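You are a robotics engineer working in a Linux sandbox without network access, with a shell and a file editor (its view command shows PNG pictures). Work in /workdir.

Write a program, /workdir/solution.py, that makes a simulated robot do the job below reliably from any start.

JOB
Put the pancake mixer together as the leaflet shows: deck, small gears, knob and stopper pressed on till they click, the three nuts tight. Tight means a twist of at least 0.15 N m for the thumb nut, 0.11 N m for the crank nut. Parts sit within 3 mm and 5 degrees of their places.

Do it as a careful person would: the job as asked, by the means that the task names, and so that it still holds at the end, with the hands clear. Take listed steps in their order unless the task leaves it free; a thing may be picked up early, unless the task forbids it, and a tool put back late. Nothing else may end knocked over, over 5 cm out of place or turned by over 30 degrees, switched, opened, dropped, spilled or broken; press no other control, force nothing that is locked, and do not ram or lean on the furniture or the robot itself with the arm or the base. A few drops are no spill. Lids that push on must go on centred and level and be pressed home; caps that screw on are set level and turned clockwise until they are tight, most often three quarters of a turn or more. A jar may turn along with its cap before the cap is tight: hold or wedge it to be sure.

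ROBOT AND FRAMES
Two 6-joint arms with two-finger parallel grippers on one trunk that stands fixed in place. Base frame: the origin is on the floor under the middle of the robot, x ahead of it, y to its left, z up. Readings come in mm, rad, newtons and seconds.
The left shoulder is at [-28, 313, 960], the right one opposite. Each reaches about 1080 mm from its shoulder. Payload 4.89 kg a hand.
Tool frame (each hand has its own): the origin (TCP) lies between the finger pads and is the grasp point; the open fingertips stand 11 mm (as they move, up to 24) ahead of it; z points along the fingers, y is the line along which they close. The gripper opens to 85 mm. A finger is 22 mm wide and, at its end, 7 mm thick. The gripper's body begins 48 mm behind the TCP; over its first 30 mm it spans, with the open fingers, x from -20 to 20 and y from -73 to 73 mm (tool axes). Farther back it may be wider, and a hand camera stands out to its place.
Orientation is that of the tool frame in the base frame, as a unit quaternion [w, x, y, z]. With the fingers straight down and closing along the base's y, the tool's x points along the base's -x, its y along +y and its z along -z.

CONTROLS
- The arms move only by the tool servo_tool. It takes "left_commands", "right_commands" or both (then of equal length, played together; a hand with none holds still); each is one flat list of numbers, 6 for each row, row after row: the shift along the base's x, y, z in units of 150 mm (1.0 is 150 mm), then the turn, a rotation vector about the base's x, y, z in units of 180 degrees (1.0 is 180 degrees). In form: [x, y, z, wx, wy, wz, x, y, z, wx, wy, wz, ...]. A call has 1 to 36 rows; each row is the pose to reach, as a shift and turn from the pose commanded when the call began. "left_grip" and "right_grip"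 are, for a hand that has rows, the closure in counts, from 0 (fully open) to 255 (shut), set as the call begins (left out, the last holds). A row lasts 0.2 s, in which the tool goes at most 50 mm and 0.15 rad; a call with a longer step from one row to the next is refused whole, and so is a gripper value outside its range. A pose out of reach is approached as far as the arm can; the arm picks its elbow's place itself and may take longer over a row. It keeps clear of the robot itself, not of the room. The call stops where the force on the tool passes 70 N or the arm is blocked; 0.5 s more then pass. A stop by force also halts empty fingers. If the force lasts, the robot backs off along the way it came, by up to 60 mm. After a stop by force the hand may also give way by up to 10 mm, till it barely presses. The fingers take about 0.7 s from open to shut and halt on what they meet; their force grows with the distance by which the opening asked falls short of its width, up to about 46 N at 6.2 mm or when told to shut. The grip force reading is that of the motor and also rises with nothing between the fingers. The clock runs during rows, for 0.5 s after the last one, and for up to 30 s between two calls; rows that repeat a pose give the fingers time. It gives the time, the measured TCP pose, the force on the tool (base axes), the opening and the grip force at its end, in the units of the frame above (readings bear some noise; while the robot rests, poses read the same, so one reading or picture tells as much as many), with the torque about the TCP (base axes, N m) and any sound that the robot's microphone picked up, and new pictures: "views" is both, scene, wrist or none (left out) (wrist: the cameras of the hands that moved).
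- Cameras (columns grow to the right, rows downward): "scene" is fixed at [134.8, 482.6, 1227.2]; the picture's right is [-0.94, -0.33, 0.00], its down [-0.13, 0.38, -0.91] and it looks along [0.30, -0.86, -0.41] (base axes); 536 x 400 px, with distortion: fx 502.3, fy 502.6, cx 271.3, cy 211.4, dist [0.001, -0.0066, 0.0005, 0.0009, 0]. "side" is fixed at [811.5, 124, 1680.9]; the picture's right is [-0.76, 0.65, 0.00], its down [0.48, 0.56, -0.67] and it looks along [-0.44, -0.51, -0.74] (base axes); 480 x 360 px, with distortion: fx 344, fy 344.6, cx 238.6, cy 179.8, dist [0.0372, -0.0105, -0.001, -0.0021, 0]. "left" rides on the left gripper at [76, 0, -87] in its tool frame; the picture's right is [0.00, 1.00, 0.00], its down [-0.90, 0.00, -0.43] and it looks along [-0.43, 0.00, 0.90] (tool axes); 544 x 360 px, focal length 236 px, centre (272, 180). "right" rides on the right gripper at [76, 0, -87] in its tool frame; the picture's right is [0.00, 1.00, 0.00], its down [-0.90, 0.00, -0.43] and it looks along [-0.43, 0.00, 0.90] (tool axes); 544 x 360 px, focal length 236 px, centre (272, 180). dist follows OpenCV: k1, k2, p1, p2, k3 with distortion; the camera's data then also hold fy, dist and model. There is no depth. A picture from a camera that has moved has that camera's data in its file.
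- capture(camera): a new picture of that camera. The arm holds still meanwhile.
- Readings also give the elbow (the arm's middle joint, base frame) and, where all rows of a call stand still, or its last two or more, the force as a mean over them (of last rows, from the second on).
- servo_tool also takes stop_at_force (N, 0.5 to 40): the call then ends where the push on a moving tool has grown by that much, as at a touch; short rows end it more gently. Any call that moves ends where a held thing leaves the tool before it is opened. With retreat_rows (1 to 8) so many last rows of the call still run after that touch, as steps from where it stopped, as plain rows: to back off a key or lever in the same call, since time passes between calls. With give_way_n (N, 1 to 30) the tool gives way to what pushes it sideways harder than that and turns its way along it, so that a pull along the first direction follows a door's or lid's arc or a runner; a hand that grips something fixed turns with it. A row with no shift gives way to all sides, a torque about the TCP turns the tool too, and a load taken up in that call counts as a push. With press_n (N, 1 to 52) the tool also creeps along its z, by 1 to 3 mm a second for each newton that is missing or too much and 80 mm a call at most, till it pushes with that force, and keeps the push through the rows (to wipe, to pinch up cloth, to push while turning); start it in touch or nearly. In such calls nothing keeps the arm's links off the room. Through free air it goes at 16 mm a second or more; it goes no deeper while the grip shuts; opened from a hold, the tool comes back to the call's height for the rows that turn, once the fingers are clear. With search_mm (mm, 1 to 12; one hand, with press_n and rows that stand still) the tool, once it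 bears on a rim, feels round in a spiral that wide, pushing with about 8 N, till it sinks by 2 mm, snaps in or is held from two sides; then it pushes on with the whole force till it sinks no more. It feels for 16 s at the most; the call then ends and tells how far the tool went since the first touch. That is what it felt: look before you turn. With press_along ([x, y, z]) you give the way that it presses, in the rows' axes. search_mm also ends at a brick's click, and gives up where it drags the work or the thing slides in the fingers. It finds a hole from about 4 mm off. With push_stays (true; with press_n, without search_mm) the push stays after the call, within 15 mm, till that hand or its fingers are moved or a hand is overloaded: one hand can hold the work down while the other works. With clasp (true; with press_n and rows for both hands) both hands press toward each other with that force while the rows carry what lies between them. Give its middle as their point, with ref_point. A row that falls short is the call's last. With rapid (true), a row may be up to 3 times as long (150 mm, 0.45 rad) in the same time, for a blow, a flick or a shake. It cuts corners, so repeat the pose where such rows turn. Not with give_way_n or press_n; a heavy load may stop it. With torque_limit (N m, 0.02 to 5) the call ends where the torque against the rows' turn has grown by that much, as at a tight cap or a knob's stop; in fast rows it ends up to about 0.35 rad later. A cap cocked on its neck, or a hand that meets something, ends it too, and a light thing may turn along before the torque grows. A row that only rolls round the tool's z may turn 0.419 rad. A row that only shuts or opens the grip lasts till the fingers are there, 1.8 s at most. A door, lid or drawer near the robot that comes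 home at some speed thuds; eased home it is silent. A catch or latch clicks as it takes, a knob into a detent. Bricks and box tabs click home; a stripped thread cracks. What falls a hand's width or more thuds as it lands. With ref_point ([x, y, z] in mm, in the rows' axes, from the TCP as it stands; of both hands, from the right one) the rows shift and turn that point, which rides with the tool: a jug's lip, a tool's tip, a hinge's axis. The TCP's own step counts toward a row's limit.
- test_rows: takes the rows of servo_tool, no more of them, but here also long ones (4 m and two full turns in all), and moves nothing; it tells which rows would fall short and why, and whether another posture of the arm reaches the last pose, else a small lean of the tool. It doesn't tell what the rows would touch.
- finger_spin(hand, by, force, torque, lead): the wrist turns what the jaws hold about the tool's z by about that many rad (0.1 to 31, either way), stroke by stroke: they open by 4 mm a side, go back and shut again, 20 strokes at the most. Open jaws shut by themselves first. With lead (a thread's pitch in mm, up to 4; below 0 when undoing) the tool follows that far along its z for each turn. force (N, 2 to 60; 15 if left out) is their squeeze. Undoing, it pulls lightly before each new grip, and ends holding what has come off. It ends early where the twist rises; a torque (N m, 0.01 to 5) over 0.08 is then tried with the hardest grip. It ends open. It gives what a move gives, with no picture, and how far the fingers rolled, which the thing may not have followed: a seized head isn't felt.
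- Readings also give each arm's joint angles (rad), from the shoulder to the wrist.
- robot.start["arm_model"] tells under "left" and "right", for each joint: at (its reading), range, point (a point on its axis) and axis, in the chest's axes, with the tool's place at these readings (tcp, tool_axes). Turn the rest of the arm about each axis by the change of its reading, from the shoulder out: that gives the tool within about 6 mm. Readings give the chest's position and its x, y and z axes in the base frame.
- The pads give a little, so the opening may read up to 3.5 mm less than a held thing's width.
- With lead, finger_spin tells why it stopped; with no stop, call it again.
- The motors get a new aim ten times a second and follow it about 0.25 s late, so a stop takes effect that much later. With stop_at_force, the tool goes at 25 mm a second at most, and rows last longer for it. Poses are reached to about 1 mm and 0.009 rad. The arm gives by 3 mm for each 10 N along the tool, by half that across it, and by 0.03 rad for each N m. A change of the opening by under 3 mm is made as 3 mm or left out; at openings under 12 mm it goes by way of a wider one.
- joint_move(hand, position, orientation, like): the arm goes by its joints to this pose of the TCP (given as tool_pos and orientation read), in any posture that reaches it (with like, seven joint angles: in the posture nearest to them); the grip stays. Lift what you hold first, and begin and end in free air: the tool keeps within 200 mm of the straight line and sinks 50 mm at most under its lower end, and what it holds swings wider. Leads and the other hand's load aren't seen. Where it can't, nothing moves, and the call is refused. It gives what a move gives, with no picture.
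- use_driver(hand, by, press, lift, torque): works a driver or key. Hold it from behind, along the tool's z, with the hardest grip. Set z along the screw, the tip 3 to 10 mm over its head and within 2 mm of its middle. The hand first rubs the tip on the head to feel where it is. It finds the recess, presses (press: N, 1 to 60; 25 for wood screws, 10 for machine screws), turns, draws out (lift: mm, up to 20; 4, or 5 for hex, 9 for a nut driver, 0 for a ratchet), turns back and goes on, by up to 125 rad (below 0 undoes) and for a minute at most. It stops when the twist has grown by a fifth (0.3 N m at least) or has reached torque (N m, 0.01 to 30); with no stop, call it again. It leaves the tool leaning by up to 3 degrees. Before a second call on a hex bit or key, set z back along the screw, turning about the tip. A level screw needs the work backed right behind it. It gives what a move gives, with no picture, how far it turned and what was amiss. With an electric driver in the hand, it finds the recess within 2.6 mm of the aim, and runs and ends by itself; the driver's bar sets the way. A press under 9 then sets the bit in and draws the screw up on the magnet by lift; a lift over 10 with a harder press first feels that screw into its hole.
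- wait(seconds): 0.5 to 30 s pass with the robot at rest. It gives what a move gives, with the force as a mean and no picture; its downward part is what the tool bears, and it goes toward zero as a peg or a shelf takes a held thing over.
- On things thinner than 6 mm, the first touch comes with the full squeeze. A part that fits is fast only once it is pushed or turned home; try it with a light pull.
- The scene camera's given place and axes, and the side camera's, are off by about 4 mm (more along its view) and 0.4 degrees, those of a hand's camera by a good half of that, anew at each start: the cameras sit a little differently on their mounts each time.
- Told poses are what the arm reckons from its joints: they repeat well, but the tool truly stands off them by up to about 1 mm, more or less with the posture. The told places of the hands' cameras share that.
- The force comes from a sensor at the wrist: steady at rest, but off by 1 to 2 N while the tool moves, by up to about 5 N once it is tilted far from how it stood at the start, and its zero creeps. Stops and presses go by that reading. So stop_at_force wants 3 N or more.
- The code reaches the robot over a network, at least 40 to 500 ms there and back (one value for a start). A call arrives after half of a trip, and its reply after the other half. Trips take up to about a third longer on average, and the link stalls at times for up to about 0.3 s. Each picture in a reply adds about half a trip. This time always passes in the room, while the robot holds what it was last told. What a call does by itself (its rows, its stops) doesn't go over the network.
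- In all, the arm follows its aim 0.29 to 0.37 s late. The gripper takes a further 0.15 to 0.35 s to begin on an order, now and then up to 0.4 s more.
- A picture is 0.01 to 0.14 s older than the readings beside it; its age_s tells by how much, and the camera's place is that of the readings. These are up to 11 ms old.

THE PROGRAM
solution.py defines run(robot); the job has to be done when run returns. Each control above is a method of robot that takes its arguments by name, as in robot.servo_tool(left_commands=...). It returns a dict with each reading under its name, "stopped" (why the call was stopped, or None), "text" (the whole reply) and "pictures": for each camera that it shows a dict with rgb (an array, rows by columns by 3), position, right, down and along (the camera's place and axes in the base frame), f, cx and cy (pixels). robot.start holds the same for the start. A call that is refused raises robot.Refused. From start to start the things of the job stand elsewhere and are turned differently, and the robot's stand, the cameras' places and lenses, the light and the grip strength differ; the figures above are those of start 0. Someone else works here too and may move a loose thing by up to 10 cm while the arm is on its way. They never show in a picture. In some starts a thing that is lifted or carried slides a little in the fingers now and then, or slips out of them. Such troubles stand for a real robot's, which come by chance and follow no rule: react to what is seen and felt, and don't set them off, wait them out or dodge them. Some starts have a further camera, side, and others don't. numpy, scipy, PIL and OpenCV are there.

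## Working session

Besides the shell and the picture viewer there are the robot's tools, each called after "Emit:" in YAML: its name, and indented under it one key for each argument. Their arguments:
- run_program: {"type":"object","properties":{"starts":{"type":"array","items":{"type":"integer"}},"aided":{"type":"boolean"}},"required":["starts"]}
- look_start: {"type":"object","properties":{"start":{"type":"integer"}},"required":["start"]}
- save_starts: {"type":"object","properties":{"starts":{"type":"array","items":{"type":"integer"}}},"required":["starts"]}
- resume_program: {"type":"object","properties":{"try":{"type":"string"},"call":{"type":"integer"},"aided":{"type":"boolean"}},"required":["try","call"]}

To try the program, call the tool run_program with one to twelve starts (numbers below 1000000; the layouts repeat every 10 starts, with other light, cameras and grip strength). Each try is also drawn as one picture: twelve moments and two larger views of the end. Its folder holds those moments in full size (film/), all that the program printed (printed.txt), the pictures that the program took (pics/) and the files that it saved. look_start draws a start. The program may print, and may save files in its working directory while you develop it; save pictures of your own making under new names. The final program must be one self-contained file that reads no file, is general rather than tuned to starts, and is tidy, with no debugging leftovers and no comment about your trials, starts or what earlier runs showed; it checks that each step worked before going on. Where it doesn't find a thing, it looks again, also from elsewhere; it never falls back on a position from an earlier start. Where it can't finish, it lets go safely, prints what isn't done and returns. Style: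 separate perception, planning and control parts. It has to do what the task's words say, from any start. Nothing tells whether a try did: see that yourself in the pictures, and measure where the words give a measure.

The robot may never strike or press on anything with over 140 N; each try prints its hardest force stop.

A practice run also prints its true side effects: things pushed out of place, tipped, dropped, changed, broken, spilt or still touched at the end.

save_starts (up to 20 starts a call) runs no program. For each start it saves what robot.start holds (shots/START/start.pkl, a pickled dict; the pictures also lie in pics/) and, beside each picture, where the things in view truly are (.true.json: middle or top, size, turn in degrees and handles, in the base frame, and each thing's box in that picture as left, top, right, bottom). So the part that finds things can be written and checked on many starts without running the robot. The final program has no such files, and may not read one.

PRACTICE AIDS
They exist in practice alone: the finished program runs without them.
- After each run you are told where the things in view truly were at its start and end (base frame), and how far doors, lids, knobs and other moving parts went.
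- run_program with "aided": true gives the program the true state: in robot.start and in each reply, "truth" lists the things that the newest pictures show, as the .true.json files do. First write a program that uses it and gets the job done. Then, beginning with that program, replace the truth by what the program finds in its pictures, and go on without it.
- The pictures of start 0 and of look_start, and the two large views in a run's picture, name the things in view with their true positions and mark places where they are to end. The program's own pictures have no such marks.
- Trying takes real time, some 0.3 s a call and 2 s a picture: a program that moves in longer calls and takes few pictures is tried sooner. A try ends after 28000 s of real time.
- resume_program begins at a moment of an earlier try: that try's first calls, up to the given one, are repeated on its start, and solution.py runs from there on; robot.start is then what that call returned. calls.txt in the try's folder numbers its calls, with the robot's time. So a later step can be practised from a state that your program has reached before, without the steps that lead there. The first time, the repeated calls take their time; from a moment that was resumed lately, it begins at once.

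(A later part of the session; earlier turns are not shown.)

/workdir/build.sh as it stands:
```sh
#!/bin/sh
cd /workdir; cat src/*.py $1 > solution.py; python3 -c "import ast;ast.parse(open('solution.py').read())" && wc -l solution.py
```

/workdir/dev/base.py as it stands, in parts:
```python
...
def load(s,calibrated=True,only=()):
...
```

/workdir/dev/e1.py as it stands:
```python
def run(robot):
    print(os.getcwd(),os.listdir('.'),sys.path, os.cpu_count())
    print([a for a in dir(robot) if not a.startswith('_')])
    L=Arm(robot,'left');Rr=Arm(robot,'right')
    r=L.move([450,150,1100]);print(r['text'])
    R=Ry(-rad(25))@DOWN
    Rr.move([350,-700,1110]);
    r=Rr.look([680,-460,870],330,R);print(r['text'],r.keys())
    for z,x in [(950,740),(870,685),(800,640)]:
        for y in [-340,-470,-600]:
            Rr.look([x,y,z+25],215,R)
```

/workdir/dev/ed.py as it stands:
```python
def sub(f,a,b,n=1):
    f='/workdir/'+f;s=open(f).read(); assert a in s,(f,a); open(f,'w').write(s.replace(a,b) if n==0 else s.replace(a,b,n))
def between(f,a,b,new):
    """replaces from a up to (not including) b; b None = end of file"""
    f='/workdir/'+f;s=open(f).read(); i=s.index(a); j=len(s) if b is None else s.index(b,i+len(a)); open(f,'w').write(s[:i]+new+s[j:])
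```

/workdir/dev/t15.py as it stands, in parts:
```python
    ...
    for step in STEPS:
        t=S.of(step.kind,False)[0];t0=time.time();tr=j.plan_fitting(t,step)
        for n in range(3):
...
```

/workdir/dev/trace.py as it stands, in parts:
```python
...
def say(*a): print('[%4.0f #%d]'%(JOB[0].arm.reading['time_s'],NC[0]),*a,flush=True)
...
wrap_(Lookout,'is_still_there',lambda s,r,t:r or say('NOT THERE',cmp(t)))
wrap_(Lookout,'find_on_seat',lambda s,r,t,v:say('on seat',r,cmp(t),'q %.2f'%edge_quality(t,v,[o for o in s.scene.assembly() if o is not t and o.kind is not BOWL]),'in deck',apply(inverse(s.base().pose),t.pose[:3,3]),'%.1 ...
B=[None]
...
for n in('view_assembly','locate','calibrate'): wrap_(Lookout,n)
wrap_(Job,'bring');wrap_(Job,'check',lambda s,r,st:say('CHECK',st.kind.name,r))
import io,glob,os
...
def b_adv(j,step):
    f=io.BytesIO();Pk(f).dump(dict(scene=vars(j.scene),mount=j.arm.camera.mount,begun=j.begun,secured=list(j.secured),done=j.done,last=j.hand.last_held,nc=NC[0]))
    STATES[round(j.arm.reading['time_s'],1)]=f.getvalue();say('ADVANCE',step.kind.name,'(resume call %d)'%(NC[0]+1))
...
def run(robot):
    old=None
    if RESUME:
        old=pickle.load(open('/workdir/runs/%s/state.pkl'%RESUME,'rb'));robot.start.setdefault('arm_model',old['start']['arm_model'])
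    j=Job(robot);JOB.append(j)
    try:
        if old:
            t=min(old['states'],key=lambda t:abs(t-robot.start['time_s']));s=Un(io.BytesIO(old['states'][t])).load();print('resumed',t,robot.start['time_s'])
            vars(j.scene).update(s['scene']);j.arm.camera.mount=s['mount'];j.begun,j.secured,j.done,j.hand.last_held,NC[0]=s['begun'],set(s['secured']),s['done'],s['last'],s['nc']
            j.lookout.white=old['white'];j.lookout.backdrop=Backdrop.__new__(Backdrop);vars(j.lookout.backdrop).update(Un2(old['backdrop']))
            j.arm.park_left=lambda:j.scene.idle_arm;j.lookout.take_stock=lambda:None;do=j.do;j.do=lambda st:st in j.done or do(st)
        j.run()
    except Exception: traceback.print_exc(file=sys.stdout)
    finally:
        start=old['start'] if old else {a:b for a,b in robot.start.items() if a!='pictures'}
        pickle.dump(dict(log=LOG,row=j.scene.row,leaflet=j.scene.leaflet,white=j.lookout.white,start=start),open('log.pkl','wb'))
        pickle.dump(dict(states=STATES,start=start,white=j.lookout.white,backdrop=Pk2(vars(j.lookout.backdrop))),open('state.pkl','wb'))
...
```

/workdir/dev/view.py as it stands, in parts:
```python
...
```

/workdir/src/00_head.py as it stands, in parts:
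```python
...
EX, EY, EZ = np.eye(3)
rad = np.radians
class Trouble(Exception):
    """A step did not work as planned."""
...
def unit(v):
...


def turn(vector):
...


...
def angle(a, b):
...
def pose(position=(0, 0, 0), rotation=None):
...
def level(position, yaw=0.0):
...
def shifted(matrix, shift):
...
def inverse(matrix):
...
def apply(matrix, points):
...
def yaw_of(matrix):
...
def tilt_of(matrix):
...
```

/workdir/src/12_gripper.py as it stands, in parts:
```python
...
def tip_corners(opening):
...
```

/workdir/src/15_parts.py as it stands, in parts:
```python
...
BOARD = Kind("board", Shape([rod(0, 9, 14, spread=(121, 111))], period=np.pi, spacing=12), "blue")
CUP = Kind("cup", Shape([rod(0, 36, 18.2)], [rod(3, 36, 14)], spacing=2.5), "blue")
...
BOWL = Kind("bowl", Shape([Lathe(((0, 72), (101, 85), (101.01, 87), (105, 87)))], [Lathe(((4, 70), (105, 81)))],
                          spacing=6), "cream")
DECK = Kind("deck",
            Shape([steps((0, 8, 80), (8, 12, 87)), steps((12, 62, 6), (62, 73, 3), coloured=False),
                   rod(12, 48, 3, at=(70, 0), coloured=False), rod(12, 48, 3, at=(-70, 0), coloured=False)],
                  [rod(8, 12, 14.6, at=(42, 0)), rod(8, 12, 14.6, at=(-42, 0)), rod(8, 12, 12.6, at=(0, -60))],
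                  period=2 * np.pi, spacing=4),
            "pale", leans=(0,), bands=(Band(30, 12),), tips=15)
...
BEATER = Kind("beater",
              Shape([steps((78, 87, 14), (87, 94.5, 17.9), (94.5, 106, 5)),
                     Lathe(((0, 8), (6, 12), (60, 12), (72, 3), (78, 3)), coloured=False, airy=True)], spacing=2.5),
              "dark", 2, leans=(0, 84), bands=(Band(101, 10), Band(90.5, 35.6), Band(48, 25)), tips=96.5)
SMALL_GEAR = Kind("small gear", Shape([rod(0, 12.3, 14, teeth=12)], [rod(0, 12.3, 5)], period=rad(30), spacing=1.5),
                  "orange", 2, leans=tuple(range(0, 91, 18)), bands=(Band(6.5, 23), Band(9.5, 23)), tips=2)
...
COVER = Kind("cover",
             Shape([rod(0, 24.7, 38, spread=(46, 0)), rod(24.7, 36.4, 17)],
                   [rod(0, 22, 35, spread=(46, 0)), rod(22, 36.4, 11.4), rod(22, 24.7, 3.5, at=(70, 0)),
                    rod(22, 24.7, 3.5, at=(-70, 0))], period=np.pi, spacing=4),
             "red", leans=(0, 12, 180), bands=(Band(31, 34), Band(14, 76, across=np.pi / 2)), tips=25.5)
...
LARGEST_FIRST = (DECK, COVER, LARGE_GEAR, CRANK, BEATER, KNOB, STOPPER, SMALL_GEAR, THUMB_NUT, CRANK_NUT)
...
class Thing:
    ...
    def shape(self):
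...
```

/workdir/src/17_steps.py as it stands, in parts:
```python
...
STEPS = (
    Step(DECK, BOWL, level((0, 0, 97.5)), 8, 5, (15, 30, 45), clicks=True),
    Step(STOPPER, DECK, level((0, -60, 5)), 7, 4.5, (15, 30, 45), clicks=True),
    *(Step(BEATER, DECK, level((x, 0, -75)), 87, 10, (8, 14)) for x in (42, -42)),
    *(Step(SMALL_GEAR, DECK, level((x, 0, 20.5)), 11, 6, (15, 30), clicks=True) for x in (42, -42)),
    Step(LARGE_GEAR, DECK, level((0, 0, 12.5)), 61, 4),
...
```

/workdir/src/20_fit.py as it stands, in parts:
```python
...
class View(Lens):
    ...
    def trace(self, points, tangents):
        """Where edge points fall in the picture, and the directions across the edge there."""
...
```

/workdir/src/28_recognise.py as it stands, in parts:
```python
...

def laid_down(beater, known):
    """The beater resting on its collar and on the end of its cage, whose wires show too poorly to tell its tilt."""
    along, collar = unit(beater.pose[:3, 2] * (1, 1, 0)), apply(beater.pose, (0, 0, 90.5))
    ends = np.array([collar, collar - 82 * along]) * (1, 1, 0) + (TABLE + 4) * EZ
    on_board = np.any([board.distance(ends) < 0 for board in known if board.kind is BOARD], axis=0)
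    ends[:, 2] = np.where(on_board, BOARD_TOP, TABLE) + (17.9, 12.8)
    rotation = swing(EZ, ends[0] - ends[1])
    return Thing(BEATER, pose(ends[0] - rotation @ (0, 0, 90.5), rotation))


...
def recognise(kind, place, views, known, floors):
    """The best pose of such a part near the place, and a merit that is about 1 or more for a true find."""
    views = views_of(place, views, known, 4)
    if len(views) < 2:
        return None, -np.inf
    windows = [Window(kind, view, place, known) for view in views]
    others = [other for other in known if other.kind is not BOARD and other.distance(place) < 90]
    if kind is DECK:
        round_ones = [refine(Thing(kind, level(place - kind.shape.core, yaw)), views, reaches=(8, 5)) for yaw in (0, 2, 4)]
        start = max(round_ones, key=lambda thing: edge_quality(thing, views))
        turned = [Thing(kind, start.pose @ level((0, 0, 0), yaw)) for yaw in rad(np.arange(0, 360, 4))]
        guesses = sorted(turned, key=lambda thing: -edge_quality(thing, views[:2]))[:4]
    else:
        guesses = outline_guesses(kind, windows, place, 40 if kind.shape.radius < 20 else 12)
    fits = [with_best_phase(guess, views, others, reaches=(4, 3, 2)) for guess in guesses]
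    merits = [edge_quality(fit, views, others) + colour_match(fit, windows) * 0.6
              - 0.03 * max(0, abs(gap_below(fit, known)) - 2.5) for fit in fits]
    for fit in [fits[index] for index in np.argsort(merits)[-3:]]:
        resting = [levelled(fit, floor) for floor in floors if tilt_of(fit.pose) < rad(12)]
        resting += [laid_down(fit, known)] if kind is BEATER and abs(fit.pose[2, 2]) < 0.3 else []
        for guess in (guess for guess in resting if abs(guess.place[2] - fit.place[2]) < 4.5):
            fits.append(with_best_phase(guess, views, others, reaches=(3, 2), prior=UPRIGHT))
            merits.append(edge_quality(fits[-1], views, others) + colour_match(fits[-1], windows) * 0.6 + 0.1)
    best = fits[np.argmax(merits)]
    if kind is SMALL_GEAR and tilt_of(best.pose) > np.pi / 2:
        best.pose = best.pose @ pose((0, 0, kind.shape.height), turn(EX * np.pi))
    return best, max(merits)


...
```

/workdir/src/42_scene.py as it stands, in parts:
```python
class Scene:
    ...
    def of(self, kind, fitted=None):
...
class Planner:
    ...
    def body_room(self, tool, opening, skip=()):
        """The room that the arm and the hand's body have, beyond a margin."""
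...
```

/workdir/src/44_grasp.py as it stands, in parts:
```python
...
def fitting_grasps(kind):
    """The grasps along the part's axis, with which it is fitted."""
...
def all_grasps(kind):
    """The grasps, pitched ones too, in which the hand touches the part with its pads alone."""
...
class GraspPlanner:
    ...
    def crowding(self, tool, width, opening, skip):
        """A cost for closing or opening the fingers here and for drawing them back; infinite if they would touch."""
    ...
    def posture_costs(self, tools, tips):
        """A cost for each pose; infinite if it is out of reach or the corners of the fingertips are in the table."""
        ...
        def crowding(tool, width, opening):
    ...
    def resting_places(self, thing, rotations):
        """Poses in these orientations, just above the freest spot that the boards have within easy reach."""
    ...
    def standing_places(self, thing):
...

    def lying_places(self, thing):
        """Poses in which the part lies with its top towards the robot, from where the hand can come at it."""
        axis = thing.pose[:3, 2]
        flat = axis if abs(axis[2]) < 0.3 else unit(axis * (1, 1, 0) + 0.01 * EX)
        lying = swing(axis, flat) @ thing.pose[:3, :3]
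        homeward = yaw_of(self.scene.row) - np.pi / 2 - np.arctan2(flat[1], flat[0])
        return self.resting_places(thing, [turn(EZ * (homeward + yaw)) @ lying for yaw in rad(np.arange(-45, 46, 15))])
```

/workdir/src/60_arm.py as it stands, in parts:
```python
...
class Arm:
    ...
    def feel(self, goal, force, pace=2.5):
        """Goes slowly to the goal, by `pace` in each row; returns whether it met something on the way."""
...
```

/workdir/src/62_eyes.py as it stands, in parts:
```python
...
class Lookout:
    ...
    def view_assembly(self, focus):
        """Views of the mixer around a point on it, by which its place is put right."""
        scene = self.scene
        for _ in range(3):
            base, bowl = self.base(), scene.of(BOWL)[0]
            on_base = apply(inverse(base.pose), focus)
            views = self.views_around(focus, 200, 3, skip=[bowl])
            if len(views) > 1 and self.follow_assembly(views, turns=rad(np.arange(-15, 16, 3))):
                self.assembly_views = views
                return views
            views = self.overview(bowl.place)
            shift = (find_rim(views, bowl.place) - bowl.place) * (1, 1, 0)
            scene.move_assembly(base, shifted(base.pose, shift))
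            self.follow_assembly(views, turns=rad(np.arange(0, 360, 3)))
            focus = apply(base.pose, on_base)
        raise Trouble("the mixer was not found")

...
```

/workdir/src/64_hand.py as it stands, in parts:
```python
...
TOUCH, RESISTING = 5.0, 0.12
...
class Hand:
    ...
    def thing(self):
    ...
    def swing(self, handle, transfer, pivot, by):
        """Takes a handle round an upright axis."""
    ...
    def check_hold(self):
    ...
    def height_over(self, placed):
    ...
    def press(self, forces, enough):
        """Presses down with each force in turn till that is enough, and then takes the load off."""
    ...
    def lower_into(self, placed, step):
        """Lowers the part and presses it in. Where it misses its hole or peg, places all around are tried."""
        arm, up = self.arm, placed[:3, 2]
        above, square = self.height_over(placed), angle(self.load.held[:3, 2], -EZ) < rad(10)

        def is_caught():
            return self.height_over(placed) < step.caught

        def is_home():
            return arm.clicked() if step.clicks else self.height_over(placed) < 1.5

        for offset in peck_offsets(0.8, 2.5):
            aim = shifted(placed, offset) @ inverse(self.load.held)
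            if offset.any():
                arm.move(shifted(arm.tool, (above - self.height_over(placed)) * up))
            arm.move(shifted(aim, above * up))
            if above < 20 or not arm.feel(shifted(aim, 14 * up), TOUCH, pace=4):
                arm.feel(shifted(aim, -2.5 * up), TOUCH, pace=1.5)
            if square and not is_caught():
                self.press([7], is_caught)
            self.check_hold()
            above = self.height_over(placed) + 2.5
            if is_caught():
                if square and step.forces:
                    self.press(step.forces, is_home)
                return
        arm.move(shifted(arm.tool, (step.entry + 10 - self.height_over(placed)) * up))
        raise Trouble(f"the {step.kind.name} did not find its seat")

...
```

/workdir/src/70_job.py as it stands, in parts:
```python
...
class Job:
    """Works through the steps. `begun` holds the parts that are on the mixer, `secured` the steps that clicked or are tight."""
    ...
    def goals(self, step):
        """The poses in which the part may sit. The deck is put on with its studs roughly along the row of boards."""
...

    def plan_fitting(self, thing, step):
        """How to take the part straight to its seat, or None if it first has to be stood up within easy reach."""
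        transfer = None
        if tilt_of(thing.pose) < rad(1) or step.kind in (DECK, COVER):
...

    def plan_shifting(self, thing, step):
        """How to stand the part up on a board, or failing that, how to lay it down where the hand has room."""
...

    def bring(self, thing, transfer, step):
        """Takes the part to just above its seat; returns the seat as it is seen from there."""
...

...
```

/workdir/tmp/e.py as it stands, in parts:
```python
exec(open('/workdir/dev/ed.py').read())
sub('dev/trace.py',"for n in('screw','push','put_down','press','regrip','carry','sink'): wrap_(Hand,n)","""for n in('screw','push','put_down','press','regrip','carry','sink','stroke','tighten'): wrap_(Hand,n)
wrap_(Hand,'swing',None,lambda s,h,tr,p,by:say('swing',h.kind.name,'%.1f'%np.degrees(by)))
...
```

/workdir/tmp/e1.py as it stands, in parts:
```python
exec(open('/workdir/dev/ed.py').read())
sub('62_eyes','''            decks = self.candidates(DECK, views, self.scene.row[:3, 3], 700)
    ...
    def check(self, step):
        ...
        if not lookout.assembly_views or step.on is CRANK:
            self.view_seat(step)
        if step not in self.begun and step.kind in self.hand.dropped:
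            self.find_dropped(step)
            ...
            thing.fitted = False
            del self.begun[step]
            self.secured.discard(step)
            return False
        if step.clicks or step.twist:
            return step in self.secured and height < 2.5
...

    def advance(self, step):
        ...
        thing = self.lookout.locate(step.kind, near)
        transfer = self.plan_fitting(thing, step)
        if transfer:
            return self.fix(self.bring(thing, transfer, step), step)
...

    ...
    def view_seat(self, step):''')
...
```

```bash
cd /workdir; sed -i "s#f='/workdir/'+f;#f='/workdir/'+(f if '/' in f else 'src/'+f+'.py');#" dev/ed.py; python3 tmp/e1.py && cat > tmp/e2.py <<'E'
exec(open('/workdir/dev/ed.py').read())
sub('64_hand','''            if above < 20 or not arm.feel(shifted(aim, 14 * up), TOUCH, pace=4):
                arm.feel(shifted(aim, -2.5 * up), TOUCH, pace=1.5)
            if square and not is_caught():
                self.press([7], is_caught)
            self.check_hold()
''','''            met = above > 20 and arm.feel(shifted(aim, 14 * up), TOUCH, pace=4) or arm.feel(shifted(aim, -7 * up), TOUCH, pace=1.5)
            if square and not is_caught():
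                self.press([7], is_caught)
            self.check_hold()
            if not met and self.height_over(placed) < -5:
                break
''')
sub('70_job','''            del self.begun[step]
            self.secured.discard(step)
            return False''','''            del self.begun[step]
            self.secured.discard(step)
            self.view_seat(step)
            return False''')
sub('70_job','''            self.view_seat(step)
        raise Trouble("the crank does not stay''','''            self.view_seat(step)
        raise Trouble("the crank does not stay''')
sub('62_eyes','''                self.assembly_views = views
                return views''','''                self.assembly_views = views
                return''')
sub('62_eyes','"""Views of the mixer around a point on it, by which its place is put right."""','"""Takes views of the mixer around a point on it, and puts its place right by them."""')
sub('dev/trace.py',"lambda s,r,t,v:say('on seat'","lambda s,r,t,v,n:say('on seat'")
sub('dev/trace.py',"last=j.hand.last_held","last=j.hand.dropped")
sub('dev/trace.py',"j.hand.last_held,NC","j.hand.dropped,NC")
sub('dev/trace.py',"lambda s,r,st:say('CHECK'","lambda s,r,st:st in s.begun and say('CHECK'")
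E
python3 tmp/e2.py; ./build.sh dev/trace.py; ls tmp/scene*.pkl; cd dev; (python3 t15.py 6 9 4 > ../tmp/o1 2>&1 & python3 t15.py 2 5 1 > ../tmp/o2 2>&1; wait); cat ../tmp/o1 ../tmp/o2 | cut -c1-200
```

```text
2449 solution.py
tmp/scene0.pkl
tmp/scene1.pkl
tmp/scene2.pkl
tmp/scene3.pkl
tmp/scene4.pkl
tmp/scene5.pkl
tmp/scene6.pkl
tmp/scene7.pkl
tmp/scene8.pkl
tmp/scene9.pkl
6 leaflet [1. 2.] 0.4
6 LAY beater tilt 86 band 2 pitch 90 off 0 depth 7.0 open+14 steep 15 15 crowd [0.26 0.  ] 5.8s
6 fit beater tilt 86 band 0 pitch 30 off 4 depth 3.0 open+14 steep 56 30 crowd [0.   1.24] 6.2s
6 LAY small gear tilt 90 band 0 pitch 90 off 4 depth 7.0 open+14 steep 0 0 crowd [0. 0.] 1.9s
6 LAY small gear tilt 90 band 0 pitch 90 off 0 depth 7.0 open+14 steep 0 0 crowd [0. 0.] 0.6s
6 LAY small gear tilt 90 band 0 pitch 90 off 0 depth 7.0 open+14 steep 0 0 crowd [0. 0.] 0.6s
6 NO FIT small gear [ 512.11 -356.69  761.42] [ 381.31 -519.24  858.  ]
9 fit beater tilt 0 band 0 pitch 15 off -0 depth 3.0 open+14 steep 15 15 crowd [0.   0.01] 1.9s
4 leaflet [0. 5.] -0.0
4 stand thumb nut tilt 51 band 0 pitch 60 off -0 depth 3.0 open+14 steep 15 60 crowd [1.14 0.21] 3.0s
4 LAY knob tilt 80 band 0 pitch 75 off 0 depth 7.0 open+14 steep 5 5 crowd [0. 0.] 1.3s
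2 leaflet [-0.  2.] 0.4
2 fit beater tilt 86 band 1 pitch 60 off 7 depth 7.0 open+14 steep 26 60 crowd [ 0. inf] 6.7s
2 LAY beater tilt 86 band 0 pitch 90 off 7 depth 14.0 open+14 steep 4 4 crowd [0. 0.] 1.6s
2 fit beater tilt 86 band 0 pitch 45 off -7 depth 4.5 open+14 steep 41 45 crowd [0.   1.55] 5.9s
2 LAY small gear tilt 90 band 0 pitch 75 off -4 depth 7.0 open+14 steep 15 15 crowd [0. 0.] 1.8s
2 stand small gear tilt 90 band 1 pitch 45 off -0 depth 3.0 open+14 steep 45 45 crowd [0.   0.01] 1.2s
2 fit crank nut tilt 0 band 0 pitch 0 off 0 depth 5.5 open+8 steep 0 0 crowd [0.49 0.3 ] 0.3s
5 leaflet [-1.  4.] -0.5
5 LAY beater tilt 86 band 2 pitch 90 off -0 depth 10.0 open+14 steep 4 4 crowd [0. 0.] 1.8s
5 fit beater tilt 86 band 1 pitch 60 off 7 depth 7.0 open+14 steep 26 60 crowd [ 0. inf] 5.5s
1 leaflet [-0.  1.] -0.1
1 LAY knob tilt 78 band 0 pitch 75 off 0 depth 7.0 open+14 steep 3 3 crowd [0. 0.] 1.5s
1 stand knob tilt 78 band 0 pitch 45 off 0 depth 7.0 open+14 steep 33 45 crowd [0.06 0.  ] 0.2s
```

```bash
cd /workdir/dev; cat ../src/40_kin.py | sed -n 1,90p; cat > t25.py <<'E'
from base import *
KINDS={k.name:k for k in (BOARD,CUP,BOWL)+LARGEST_FIRST}
class R:
    class Refused(Exception): pass
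s=6
sc=pickle.load(open(f'/workdir/tmp/scene{s}.pkl','rb'));r=R();r.start=sc['start'];j=Job(r);S=j.scene;S.unexplored=0
S.things=[Thing(KINDS[n],p,n=='bowl') for n,p in sc['things']];S.row=sc['row'];S.leaflet=sc['leaflet'];k=j.arm.kinematics
for t in S.things: print(t.kind.name,t.place,round(np.degrees(tilt_of(t.pose))))
print(k.base,np.degrees(yaw_of(S.row)))
for step in STEPS[:4]:
    t=S.of(step.kind,False)[0];t.pose=j.goals(step)[0];t.fitted=True
t=max(S.of(SMALL_GEAR),key=lambda t:tilt_of(t.pose));step=STEPS[4]
for n in range(3):
    st=j.grasps.standing_places(t);print(len(st),st[0][:3,3],'lying at',t.place,t.pose[:3,2])
    tr=j.plan_shifting(t,step);print(np.degrees(tilt_of(tr.goal)));t.pose=shifted(tr.goal,-3*EZ)
    loads=all_grasps(SMALL_GEAR);start=t.pose
    squared = level((0, 0, 0), np.arctan2(start[2, 1], start[2, 0]))
    grips = squared @ np.array([inverse(load.held) for load in loads]);tips = np.array([tip_corners(load.band.width) for load in loads])
    c=j.grasps.posture_costs(start@grips,tips);g=np.min([j.grasps.posture_costs(x@grips,tips) for x in st],0)
    ok=np.flatnonzero(np.isfinite(c+g));print(np.isfinite(c).sum(),np.isfinite(g).sum(),len(ok),[(round(np.degrees(angle(loads[i].held[:3,2],-EZ))),j.grasps.crowding(start@grips[i],23,31,[t]),round(j.planner.body_room(start@grips[i],31,[t]))) for i in ok[:12]])
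E
python3 t25.py
```

```text
# ======================================================================================
# Planning: reach, clearance and routes
# ======================================================================================


class Kinematics:
    """Closed-form model of the right arm with its elbow up, measured from the robot's arm model."""

    def __init__(self, start):
        model = start["arm_model"]["right"]
        point = np.array(model["point"]) + start["chest position"]
        axis = np.array(model["axis"])
        tcp = np.array(model["tcp"]) + start["chest position"]

        def across(v, direction):
            return np.linalg.norm(v - (v @ direction) * direction)

        self.base = point[0]
        self.upper = across(point[3] - point[1], axis[1])
        self.fore = across(point[4] - point[3], axis[1])
        self.side = abs((point[5] - point[0]) @ axis[1])
        self.wrist = abs((point[6] - point[5]) @ axis[5])
        self.hand = abs((tcp - point[5]) @ axis[6])
        self.elbow_range = (model["range"][3][0] + 0.25, model["range"][3][1] - 0.12)
        self.roll_limit = model["range"][6][1] - 0.08

    def _frame(self, position, direction):
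        """The wrist's middle, the arm's forward and sideways directions, and the tool's x at zero roll."""
        centre = position - self.hand * direction
        offset = centre - self.base
        reach = np.maximum(np.hypot(offset[..., 0], offset[..., 1]), self.side + 1)
        pan = np.arctan2(offset[..., 1], offset[..., 0]) - np.arcsin(self.side / reach)
        forward = np.stack([np.cos(pan), np.sin(pan), 0 * pan], -1)
        sideways = np.cross(EZ, forward)
        return centre, forward, sideways, unit(np.cross(sideways, direction))

    def roll(self, tools):
        """The angle of the last joint."""
        direction = tools[..., :3, 2]
        neutral = self._frame(tools[..., :3, 3], direction)[3]
        x = tools[..., :3, 0]
        return np.arctan2(np.sum(np.cross(neutral, x) * direction, -1), np.sum(neutral * x, -1))

    def tool(self, position, direction, roll):
        """The tool pose with its z along direction and the last joint at roll."""
        direction = unit(direction)
        x = turn(direction * roll) @ self._frame(np.asarray(position, float), direction)[3]
        return pose(position, np.column_stack([x, np.cross(direction, x), direction]))

    def solve(self, tools):
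        """Whether each pose is within reach, and the middles of the balls that cover the arm's links."""
        position, direction = tools[..., :3, 3], tools[..., :3, 2]
        centre, forward, sideways, neutral = self._frame(position, direction)
        wrist = centre + self.wrist * neutral
        out, up = np.sum((wrist - self.base) * forward, -1), wrist[..., 2] - self.base[2]
        cosine = (out ** 2 + up ** 2 - self.upper ** 2 - self.fore ** 2) / (2 * self.upper * self.fore)
        bend = np.arccos(np.clip(cosine, -1, 1))
        lift = np.arctan2(up, out) + np.arctan2(self.fore * np.sin(bend), self.upper + self.fore * np.cos(bend))
        elbow = self.base + self.upper * (np.cos(lift)[..., None] * forward + np.sin(lift)[..., None] * EZ)
        knuckle = wrist - self.side * sideways
        reachable = ((bend > self.elbow_range[0]) & (bend < self.elbow_range[1]) & (out > 0)
                     & (np.abs(self.roll(tools)) < self.roll_limit)
                     & (np.abs(np.sum(sideways * direction, -1)) < 0.9))
        links = [(elbow + self.side * sideways, elbow, 2), (elbow, knuckle, 7), (knuckle - 20 * sideways, wrist, 3),
                 (wrist + 15 * neutral, centre, 2), (centre - 15 * direction, centre + 90 * direction, 3)]
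        return reachable, np.stack([a + t * (b - a) for a, b, n in links for t in np.linspace(0, 1, n)], -2)

    def path(self, start, end):
        """Poses from start to end, one servo row apart, along which the last joint stays in its range."""
        ends = np.array([start, end])
        rolls, offsets = self.roll(ends), ends[:, :3, 3] - self.base
        bearings = np.arctan2(offsets[:, 1], offsets[:, 0])
        radii = np.hypot(offsets[:, 0], offsets[:, 1])

        def at(t):
            arc = self.base + np.interp(t, (0, 1), radii) * heading(np.interp(t, (0, 1), bearings))
            position = (1 - t) * start[:3, 3] + t * end[:3, 3]
            if abs(bearings[1] - bearings[0]) > 0.5:
                position[:2] = arc[:2]
            return self.tool(position, (1 - t) * start[:3, 2] + t * end[:3, 2], np.interp(t, (0, 1), rolls))

        probe = [at(t) for t in np.linspace(0, 1, 9)]
        pace = max(max(np.linalg.norm(b[:3, 3] - a[:3, 3]) / 42, np.linalg.norm(turn_between(a, b)) / 0.13)
                   for a, b in zip(probe, probe[1:]))
        count = max(1, int(np.ceil(8 * pace)))
        return [at(t) for t in np.arange(1, count + 1) / count]

board [ 440.12 -253.33  744.48] 0
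board [ 439.23 -819.44  744.49] 0
bowl [ 401.97 -555.61  792.5 ] 0
cup [ 528.82 -719.26  766.95] 0
cup [ 529.07 -794.22  766.96] 0
deck [ 501.67 -249.77  754.72] 0
cover [ 358.18 -753.73  766.9 ] 0
large gear [ 358.26 -350.27  773.78] 0
crank arm [ 457.34 -870.08  754.73] 0
beater [ 463.11 -950.7   840.73] 0
beater [ 668.94 -772.51  758.05] 84
knob [ 461.26 -789.68  763.56] 0
stopper [ 325.48 -265.05  760.19] 0
small gear [ 452.   -401.12  751.73] 90
small gear [ 311.3  -117.25  751.55] 47
thumb nut [ 573.96 -895.49  749.66] 18
thumb nut [ 518.01 -837.74  756.68] 0
crank nut [ 306.7  -925.73  753.78] 31
[  59.8 -420.1  960. ] -89.17492773548713
24 [ 507.38 -356.79  751.7 ] lying at [ 452.   -401.12  751.73] [-0.02  1.    0.01]
89.69396167879462
604 4584 22 [(30, inf, -18), (60, inf, -3), (60, inf, -3), (60, inf, -4), (30, inf, -16), (30, inf, -13), (30, inf, -18), (30, inf, -19), (30, inf, -19), (30, inf, -15), (30, inf, -19), (30, inf, -15)]
24 [ 507.38 -356.79  751.7 ] lying at [ 506.03 -355.65  761.59] [-0.97  0.24  0.01]
89.69396167879462
604 4584 22 [(30, inf, -18), (60, inf, -3), (60, inf, -3), (60, inf, -4), (30, inf, -16), (30, inf, -13), (30, inf, -18), (30, inf, -19), (30, inf, -19), (30, inf, -15), (30, inf, -19), (30, inf, -15)]
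24 [ 507.38 -356.79  751.7 ] lying at [ 506.03 -355.65  761.59] [-0.97  0.24  0.01]
89.69396167879462
604 4584 22 [(30, inf, -18), (60, inf, -3), (60, inf, -3), (60, inf, -4), (30, inf, -16), (30, inf, -13), (30, inf, -18), (30, inf, -19), (30, inf, -19), (30, inf, -15), (30, inf, -19), (30, inf, -15)]
```

```bash
cd /workdir; cat > tmp/e3.py <<'E'
exec(open('/workdir/dev/ed.py').read())
between('70_job','    def plan_fitting(self, thing, step):','    def bring(','''    def plan_fitting(self, thing, step, start):
        """How to take the part from a pose straight to its seat, or None."""
        transfer = None
        if tilt_of(start) < rad(1) or step.kind in (DECK, COVER):
            transfer = self.grasps.transfer(thing, fitting_grasps(step.kind), self.goals(step), start)
        if transfer is None and step.kind is BEATER:
            transfer = self.grasps.transfer(thing, all_grasps(BEATER), [shifted(goal, 7 * EZ) for goal in self.goals(step)], start)
            if transfer:
                transfer.goal = shifted(transfer.goal, -7 * EZ)
        return transfer

    def plan_standing(self, thing, step, start):
        """How to take the part from a pose and stand it up on a board, or None."""
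        goals = [] if thing.kind is BEATER else self.grasps.standing_places(thing)
        if thing.shape.period > 1:
            goals = [goal for goal in goals if self.plan_fitting(thing, step, goal)]
        return self.grasps.transfer(thing, all_grasps(thing.kind), goals, start) if goals else None

    def plan_laying(self, thing, step):
        """How to lay the part down anew, if possible so that it can then be fitted or stood up; or None."""
        goals, plans = self.grasps.lying_places(thing), []
        while goals and (transfer := self.grasps.transfer(thing, all_grasps(thing.kind), goals)):
            lying = shifted(transfer.goal, -3 * EZ)
            if self.plan_fitting(thing, step, lying) or self.plan_standing(thing, step, lying):
                return transfer
            goals = [goal for goal in goals if goal is not transfer.goal]
            plans.append(transfer)
        return plans[0] if plans else None

    def plan_shifting(self, thing, step):
        """How to bring a part that cannot be fitted as it lies into a better pose."""
        transfer = self.plan_standing(thing, step, thing.pose)
        if transfer is None and thing.kind is SMALL_GEAR and tilt_of(thing.pose) > rad(70):
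            thing.pose = turned_over(thing)
            transfer = self.plan_standing(thing, step, thing.pose)
        transfer = transfer or self.plan_laying(thing, step)
        if transfer is None:
            raise Trouble(f"there is no room to take hold of the {thing.kind.name}")
        return transfer

''')
sub('70_job','transfer = self.plan_fitting(thing, step)\n','transfer = self.plan_fitting(thing, step, thing.pose)\n')
sub('28_recognise','best.pose = best.pose @ pose((0, 0, kind.shape.height), turn(EX * np.pi))','best.pose = turned_over(best)')
sub('28_recognise','def laid_down(','''def turned_over(thing):
    """The other pose that a part with two like faces may be said to have."""
    return thing.pose @ pose((0, 0, thing.shape.height), turn(EX * np.pi))


def laid_down(''')
between('44_grasp','    def lying_places(self, thing):',None,'''    def lying_places(self, thing):
        """New poses in which the part lies with its top roughly towards the robot, from where the hand can come at it."""
        axis = thing.pose[:3, 2]
        flat = axis if abs(axis[2]) < 0.3 else unit(axis * (1, 1, 0) + 0.01 * EX)
        lying = swing(axis, flat) @ thing.pose[:3, :3]
        homeward = yaw_of(self.scene.row) - np.pi / 2 - np.arctan2(flat[1], flat[0])
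        goals = self.resting_places(thing, [turn(EZ * (homeward + yaw)) @ lying for yaw in rad(np.arange(-75, 76, 25))])
        return [goal for goal in goals
                if angle(goal[:3, 2], axis) > rad(20) or np.linalg.norm(apply(goal, thing.shape.core) - thing.place) > 50]

''')
sub('dev/t15.py','j.plan_fitting(t,step)','j.plan_fitting(t,step,t.pose)',0)
E
python3 tmp/e3.py; tail -5 src/44_grasp.py | cat -A | tail -3; ./build.sh dev/trace.py; cd dev; (python3 t15.py 6 9 4 0 > ../tmp/o1 2>&1 & python3 t15.py 2 5 1 3 > ../tmp/o2 2>&1; wait); cat ../tmp/o1 ../tmp/o2 | cut -c1-200
```

```text
        return [goal for goal in goals$
                if angle(goal[:3, 2], axis) > rad(20) or np.linalg.norm(apply(goal, thing.shape.core) - thing.place) > 50]$
$
2474 solution.py
6 leaflet [1. 2.] 0.4
6 LAY beater tilt 86 band 2 pitch 90 off 0 depth 7.0 open+14 steep 15 15 crowd [0.26 0.  ] 12.1s
6 fit beater tilt 86 band 0 pitch 30 off 4 depth 3.0 open+14 steep 56 30 crowd [0.   1.24] 6.3s
6 LAY small gear tilt 90 band 0 pitch 90 off 0 depth 7.0 open+14 steep 0 0 crowd [0.03 0.  ] 4.8s
6 stand small gear tilt 90 band 1 pitch 45 off -0 depth 3.0 open+14 steep 45 45 crowd [0.   0.01] 1.1s
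9 fit beater tilt 0 band 0 pitch 15 off -0 depth 3.0 open+14 steep 15 15 crowd [0.   0.01] 2.0s
4 leaflet [0. 5.] -0.0
4 stand thumb nut tilt 51 band 0 pitch 60 off -0 depth 3.0 open+14 steep 15 60 crowd [1.14 0.21] 3.4s
4 LAY knob tilt 80 band 0 pitch 75 off 0 depth 7.0 open+14 steep 5 5 crowd [0. 0.] 1.7s
0 leaflet [1. 2.] 0.1
0 LAY beater tilt 86 band 2 pitch 120 off 0 depth 7.0 open+14 steep 34 34 crowd [0.02 0.  ] 11.7s
0 fit beater tilt 86 band 1 pitch 45 off -7 depth 4.5 open+14 steep 41 45 crowd [ 0. inf] 6.2s
2 leaflet [-0.  2.] 0.4
2 fit beater tilt 86 band 1 pitch 60 off 7 depth 7.0 open+14 steep 26 60 crowd [ 0. inf] 6.8s
2 LAY beater tilt 86 band 0 pitch 90 off 7 depth 14.0 open+14 steep 4 4 crowd [0. 0.] 7.6s
2 fit beater tilt 86 band 0 pitch 30 off 4 depth 3.0 open+14 steep 56 30 crowd [0.   0.89] 6.1s
2 fit crank nut tilt 0 band 0 pitch 0 off 0 depth 5.5 open+8 steep 0 0 crowd [0.49 0.3 ] 0.3s
5 leaflet [-1.  4.] -0.5
5 LAY beater tilt 86 band 2 pitch 90 off -0 depth 10.0 open+14 steep 4 4 crowd [0. 0.] 7.8s
5 fit beater tilt 86 band 1 pitch 60 off 7 depth 7.0 open+14 steep 26 60 crowd [ 0. inf] 6.5s
1 leaflet [-0.  1.] -0.1
1 LAY knob tilt 78 band 0 pitch 75 off 0 depth 7.0 open+14 steep 3 3 crowd [0. 0.] 1.7s
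1 stand knob tilt 78 band 0 pitch 45 off 0 depth 7.0 open+14 steep 33 45 crowd [0.06 0.  ] 0.2s
3 leaflet [0. 3.] 0.5
3 LAY beater tilt 86 band 1 pitch 105 off 0 depth 10.0 open+14 steep 19 19 crowd [0. 0.] 7.6s
3 fit beater tilt 86 band 0 pitch 30 off 4 depth 3.0 open+14 steep 56 30 crowd [0.  1.3] 5.8s
3 LAY knob tilt 80 band 0 pitch 75 off 0 depth 7.0 open+14 steep 5 5 crowd [0. 0.] 1.2s
```

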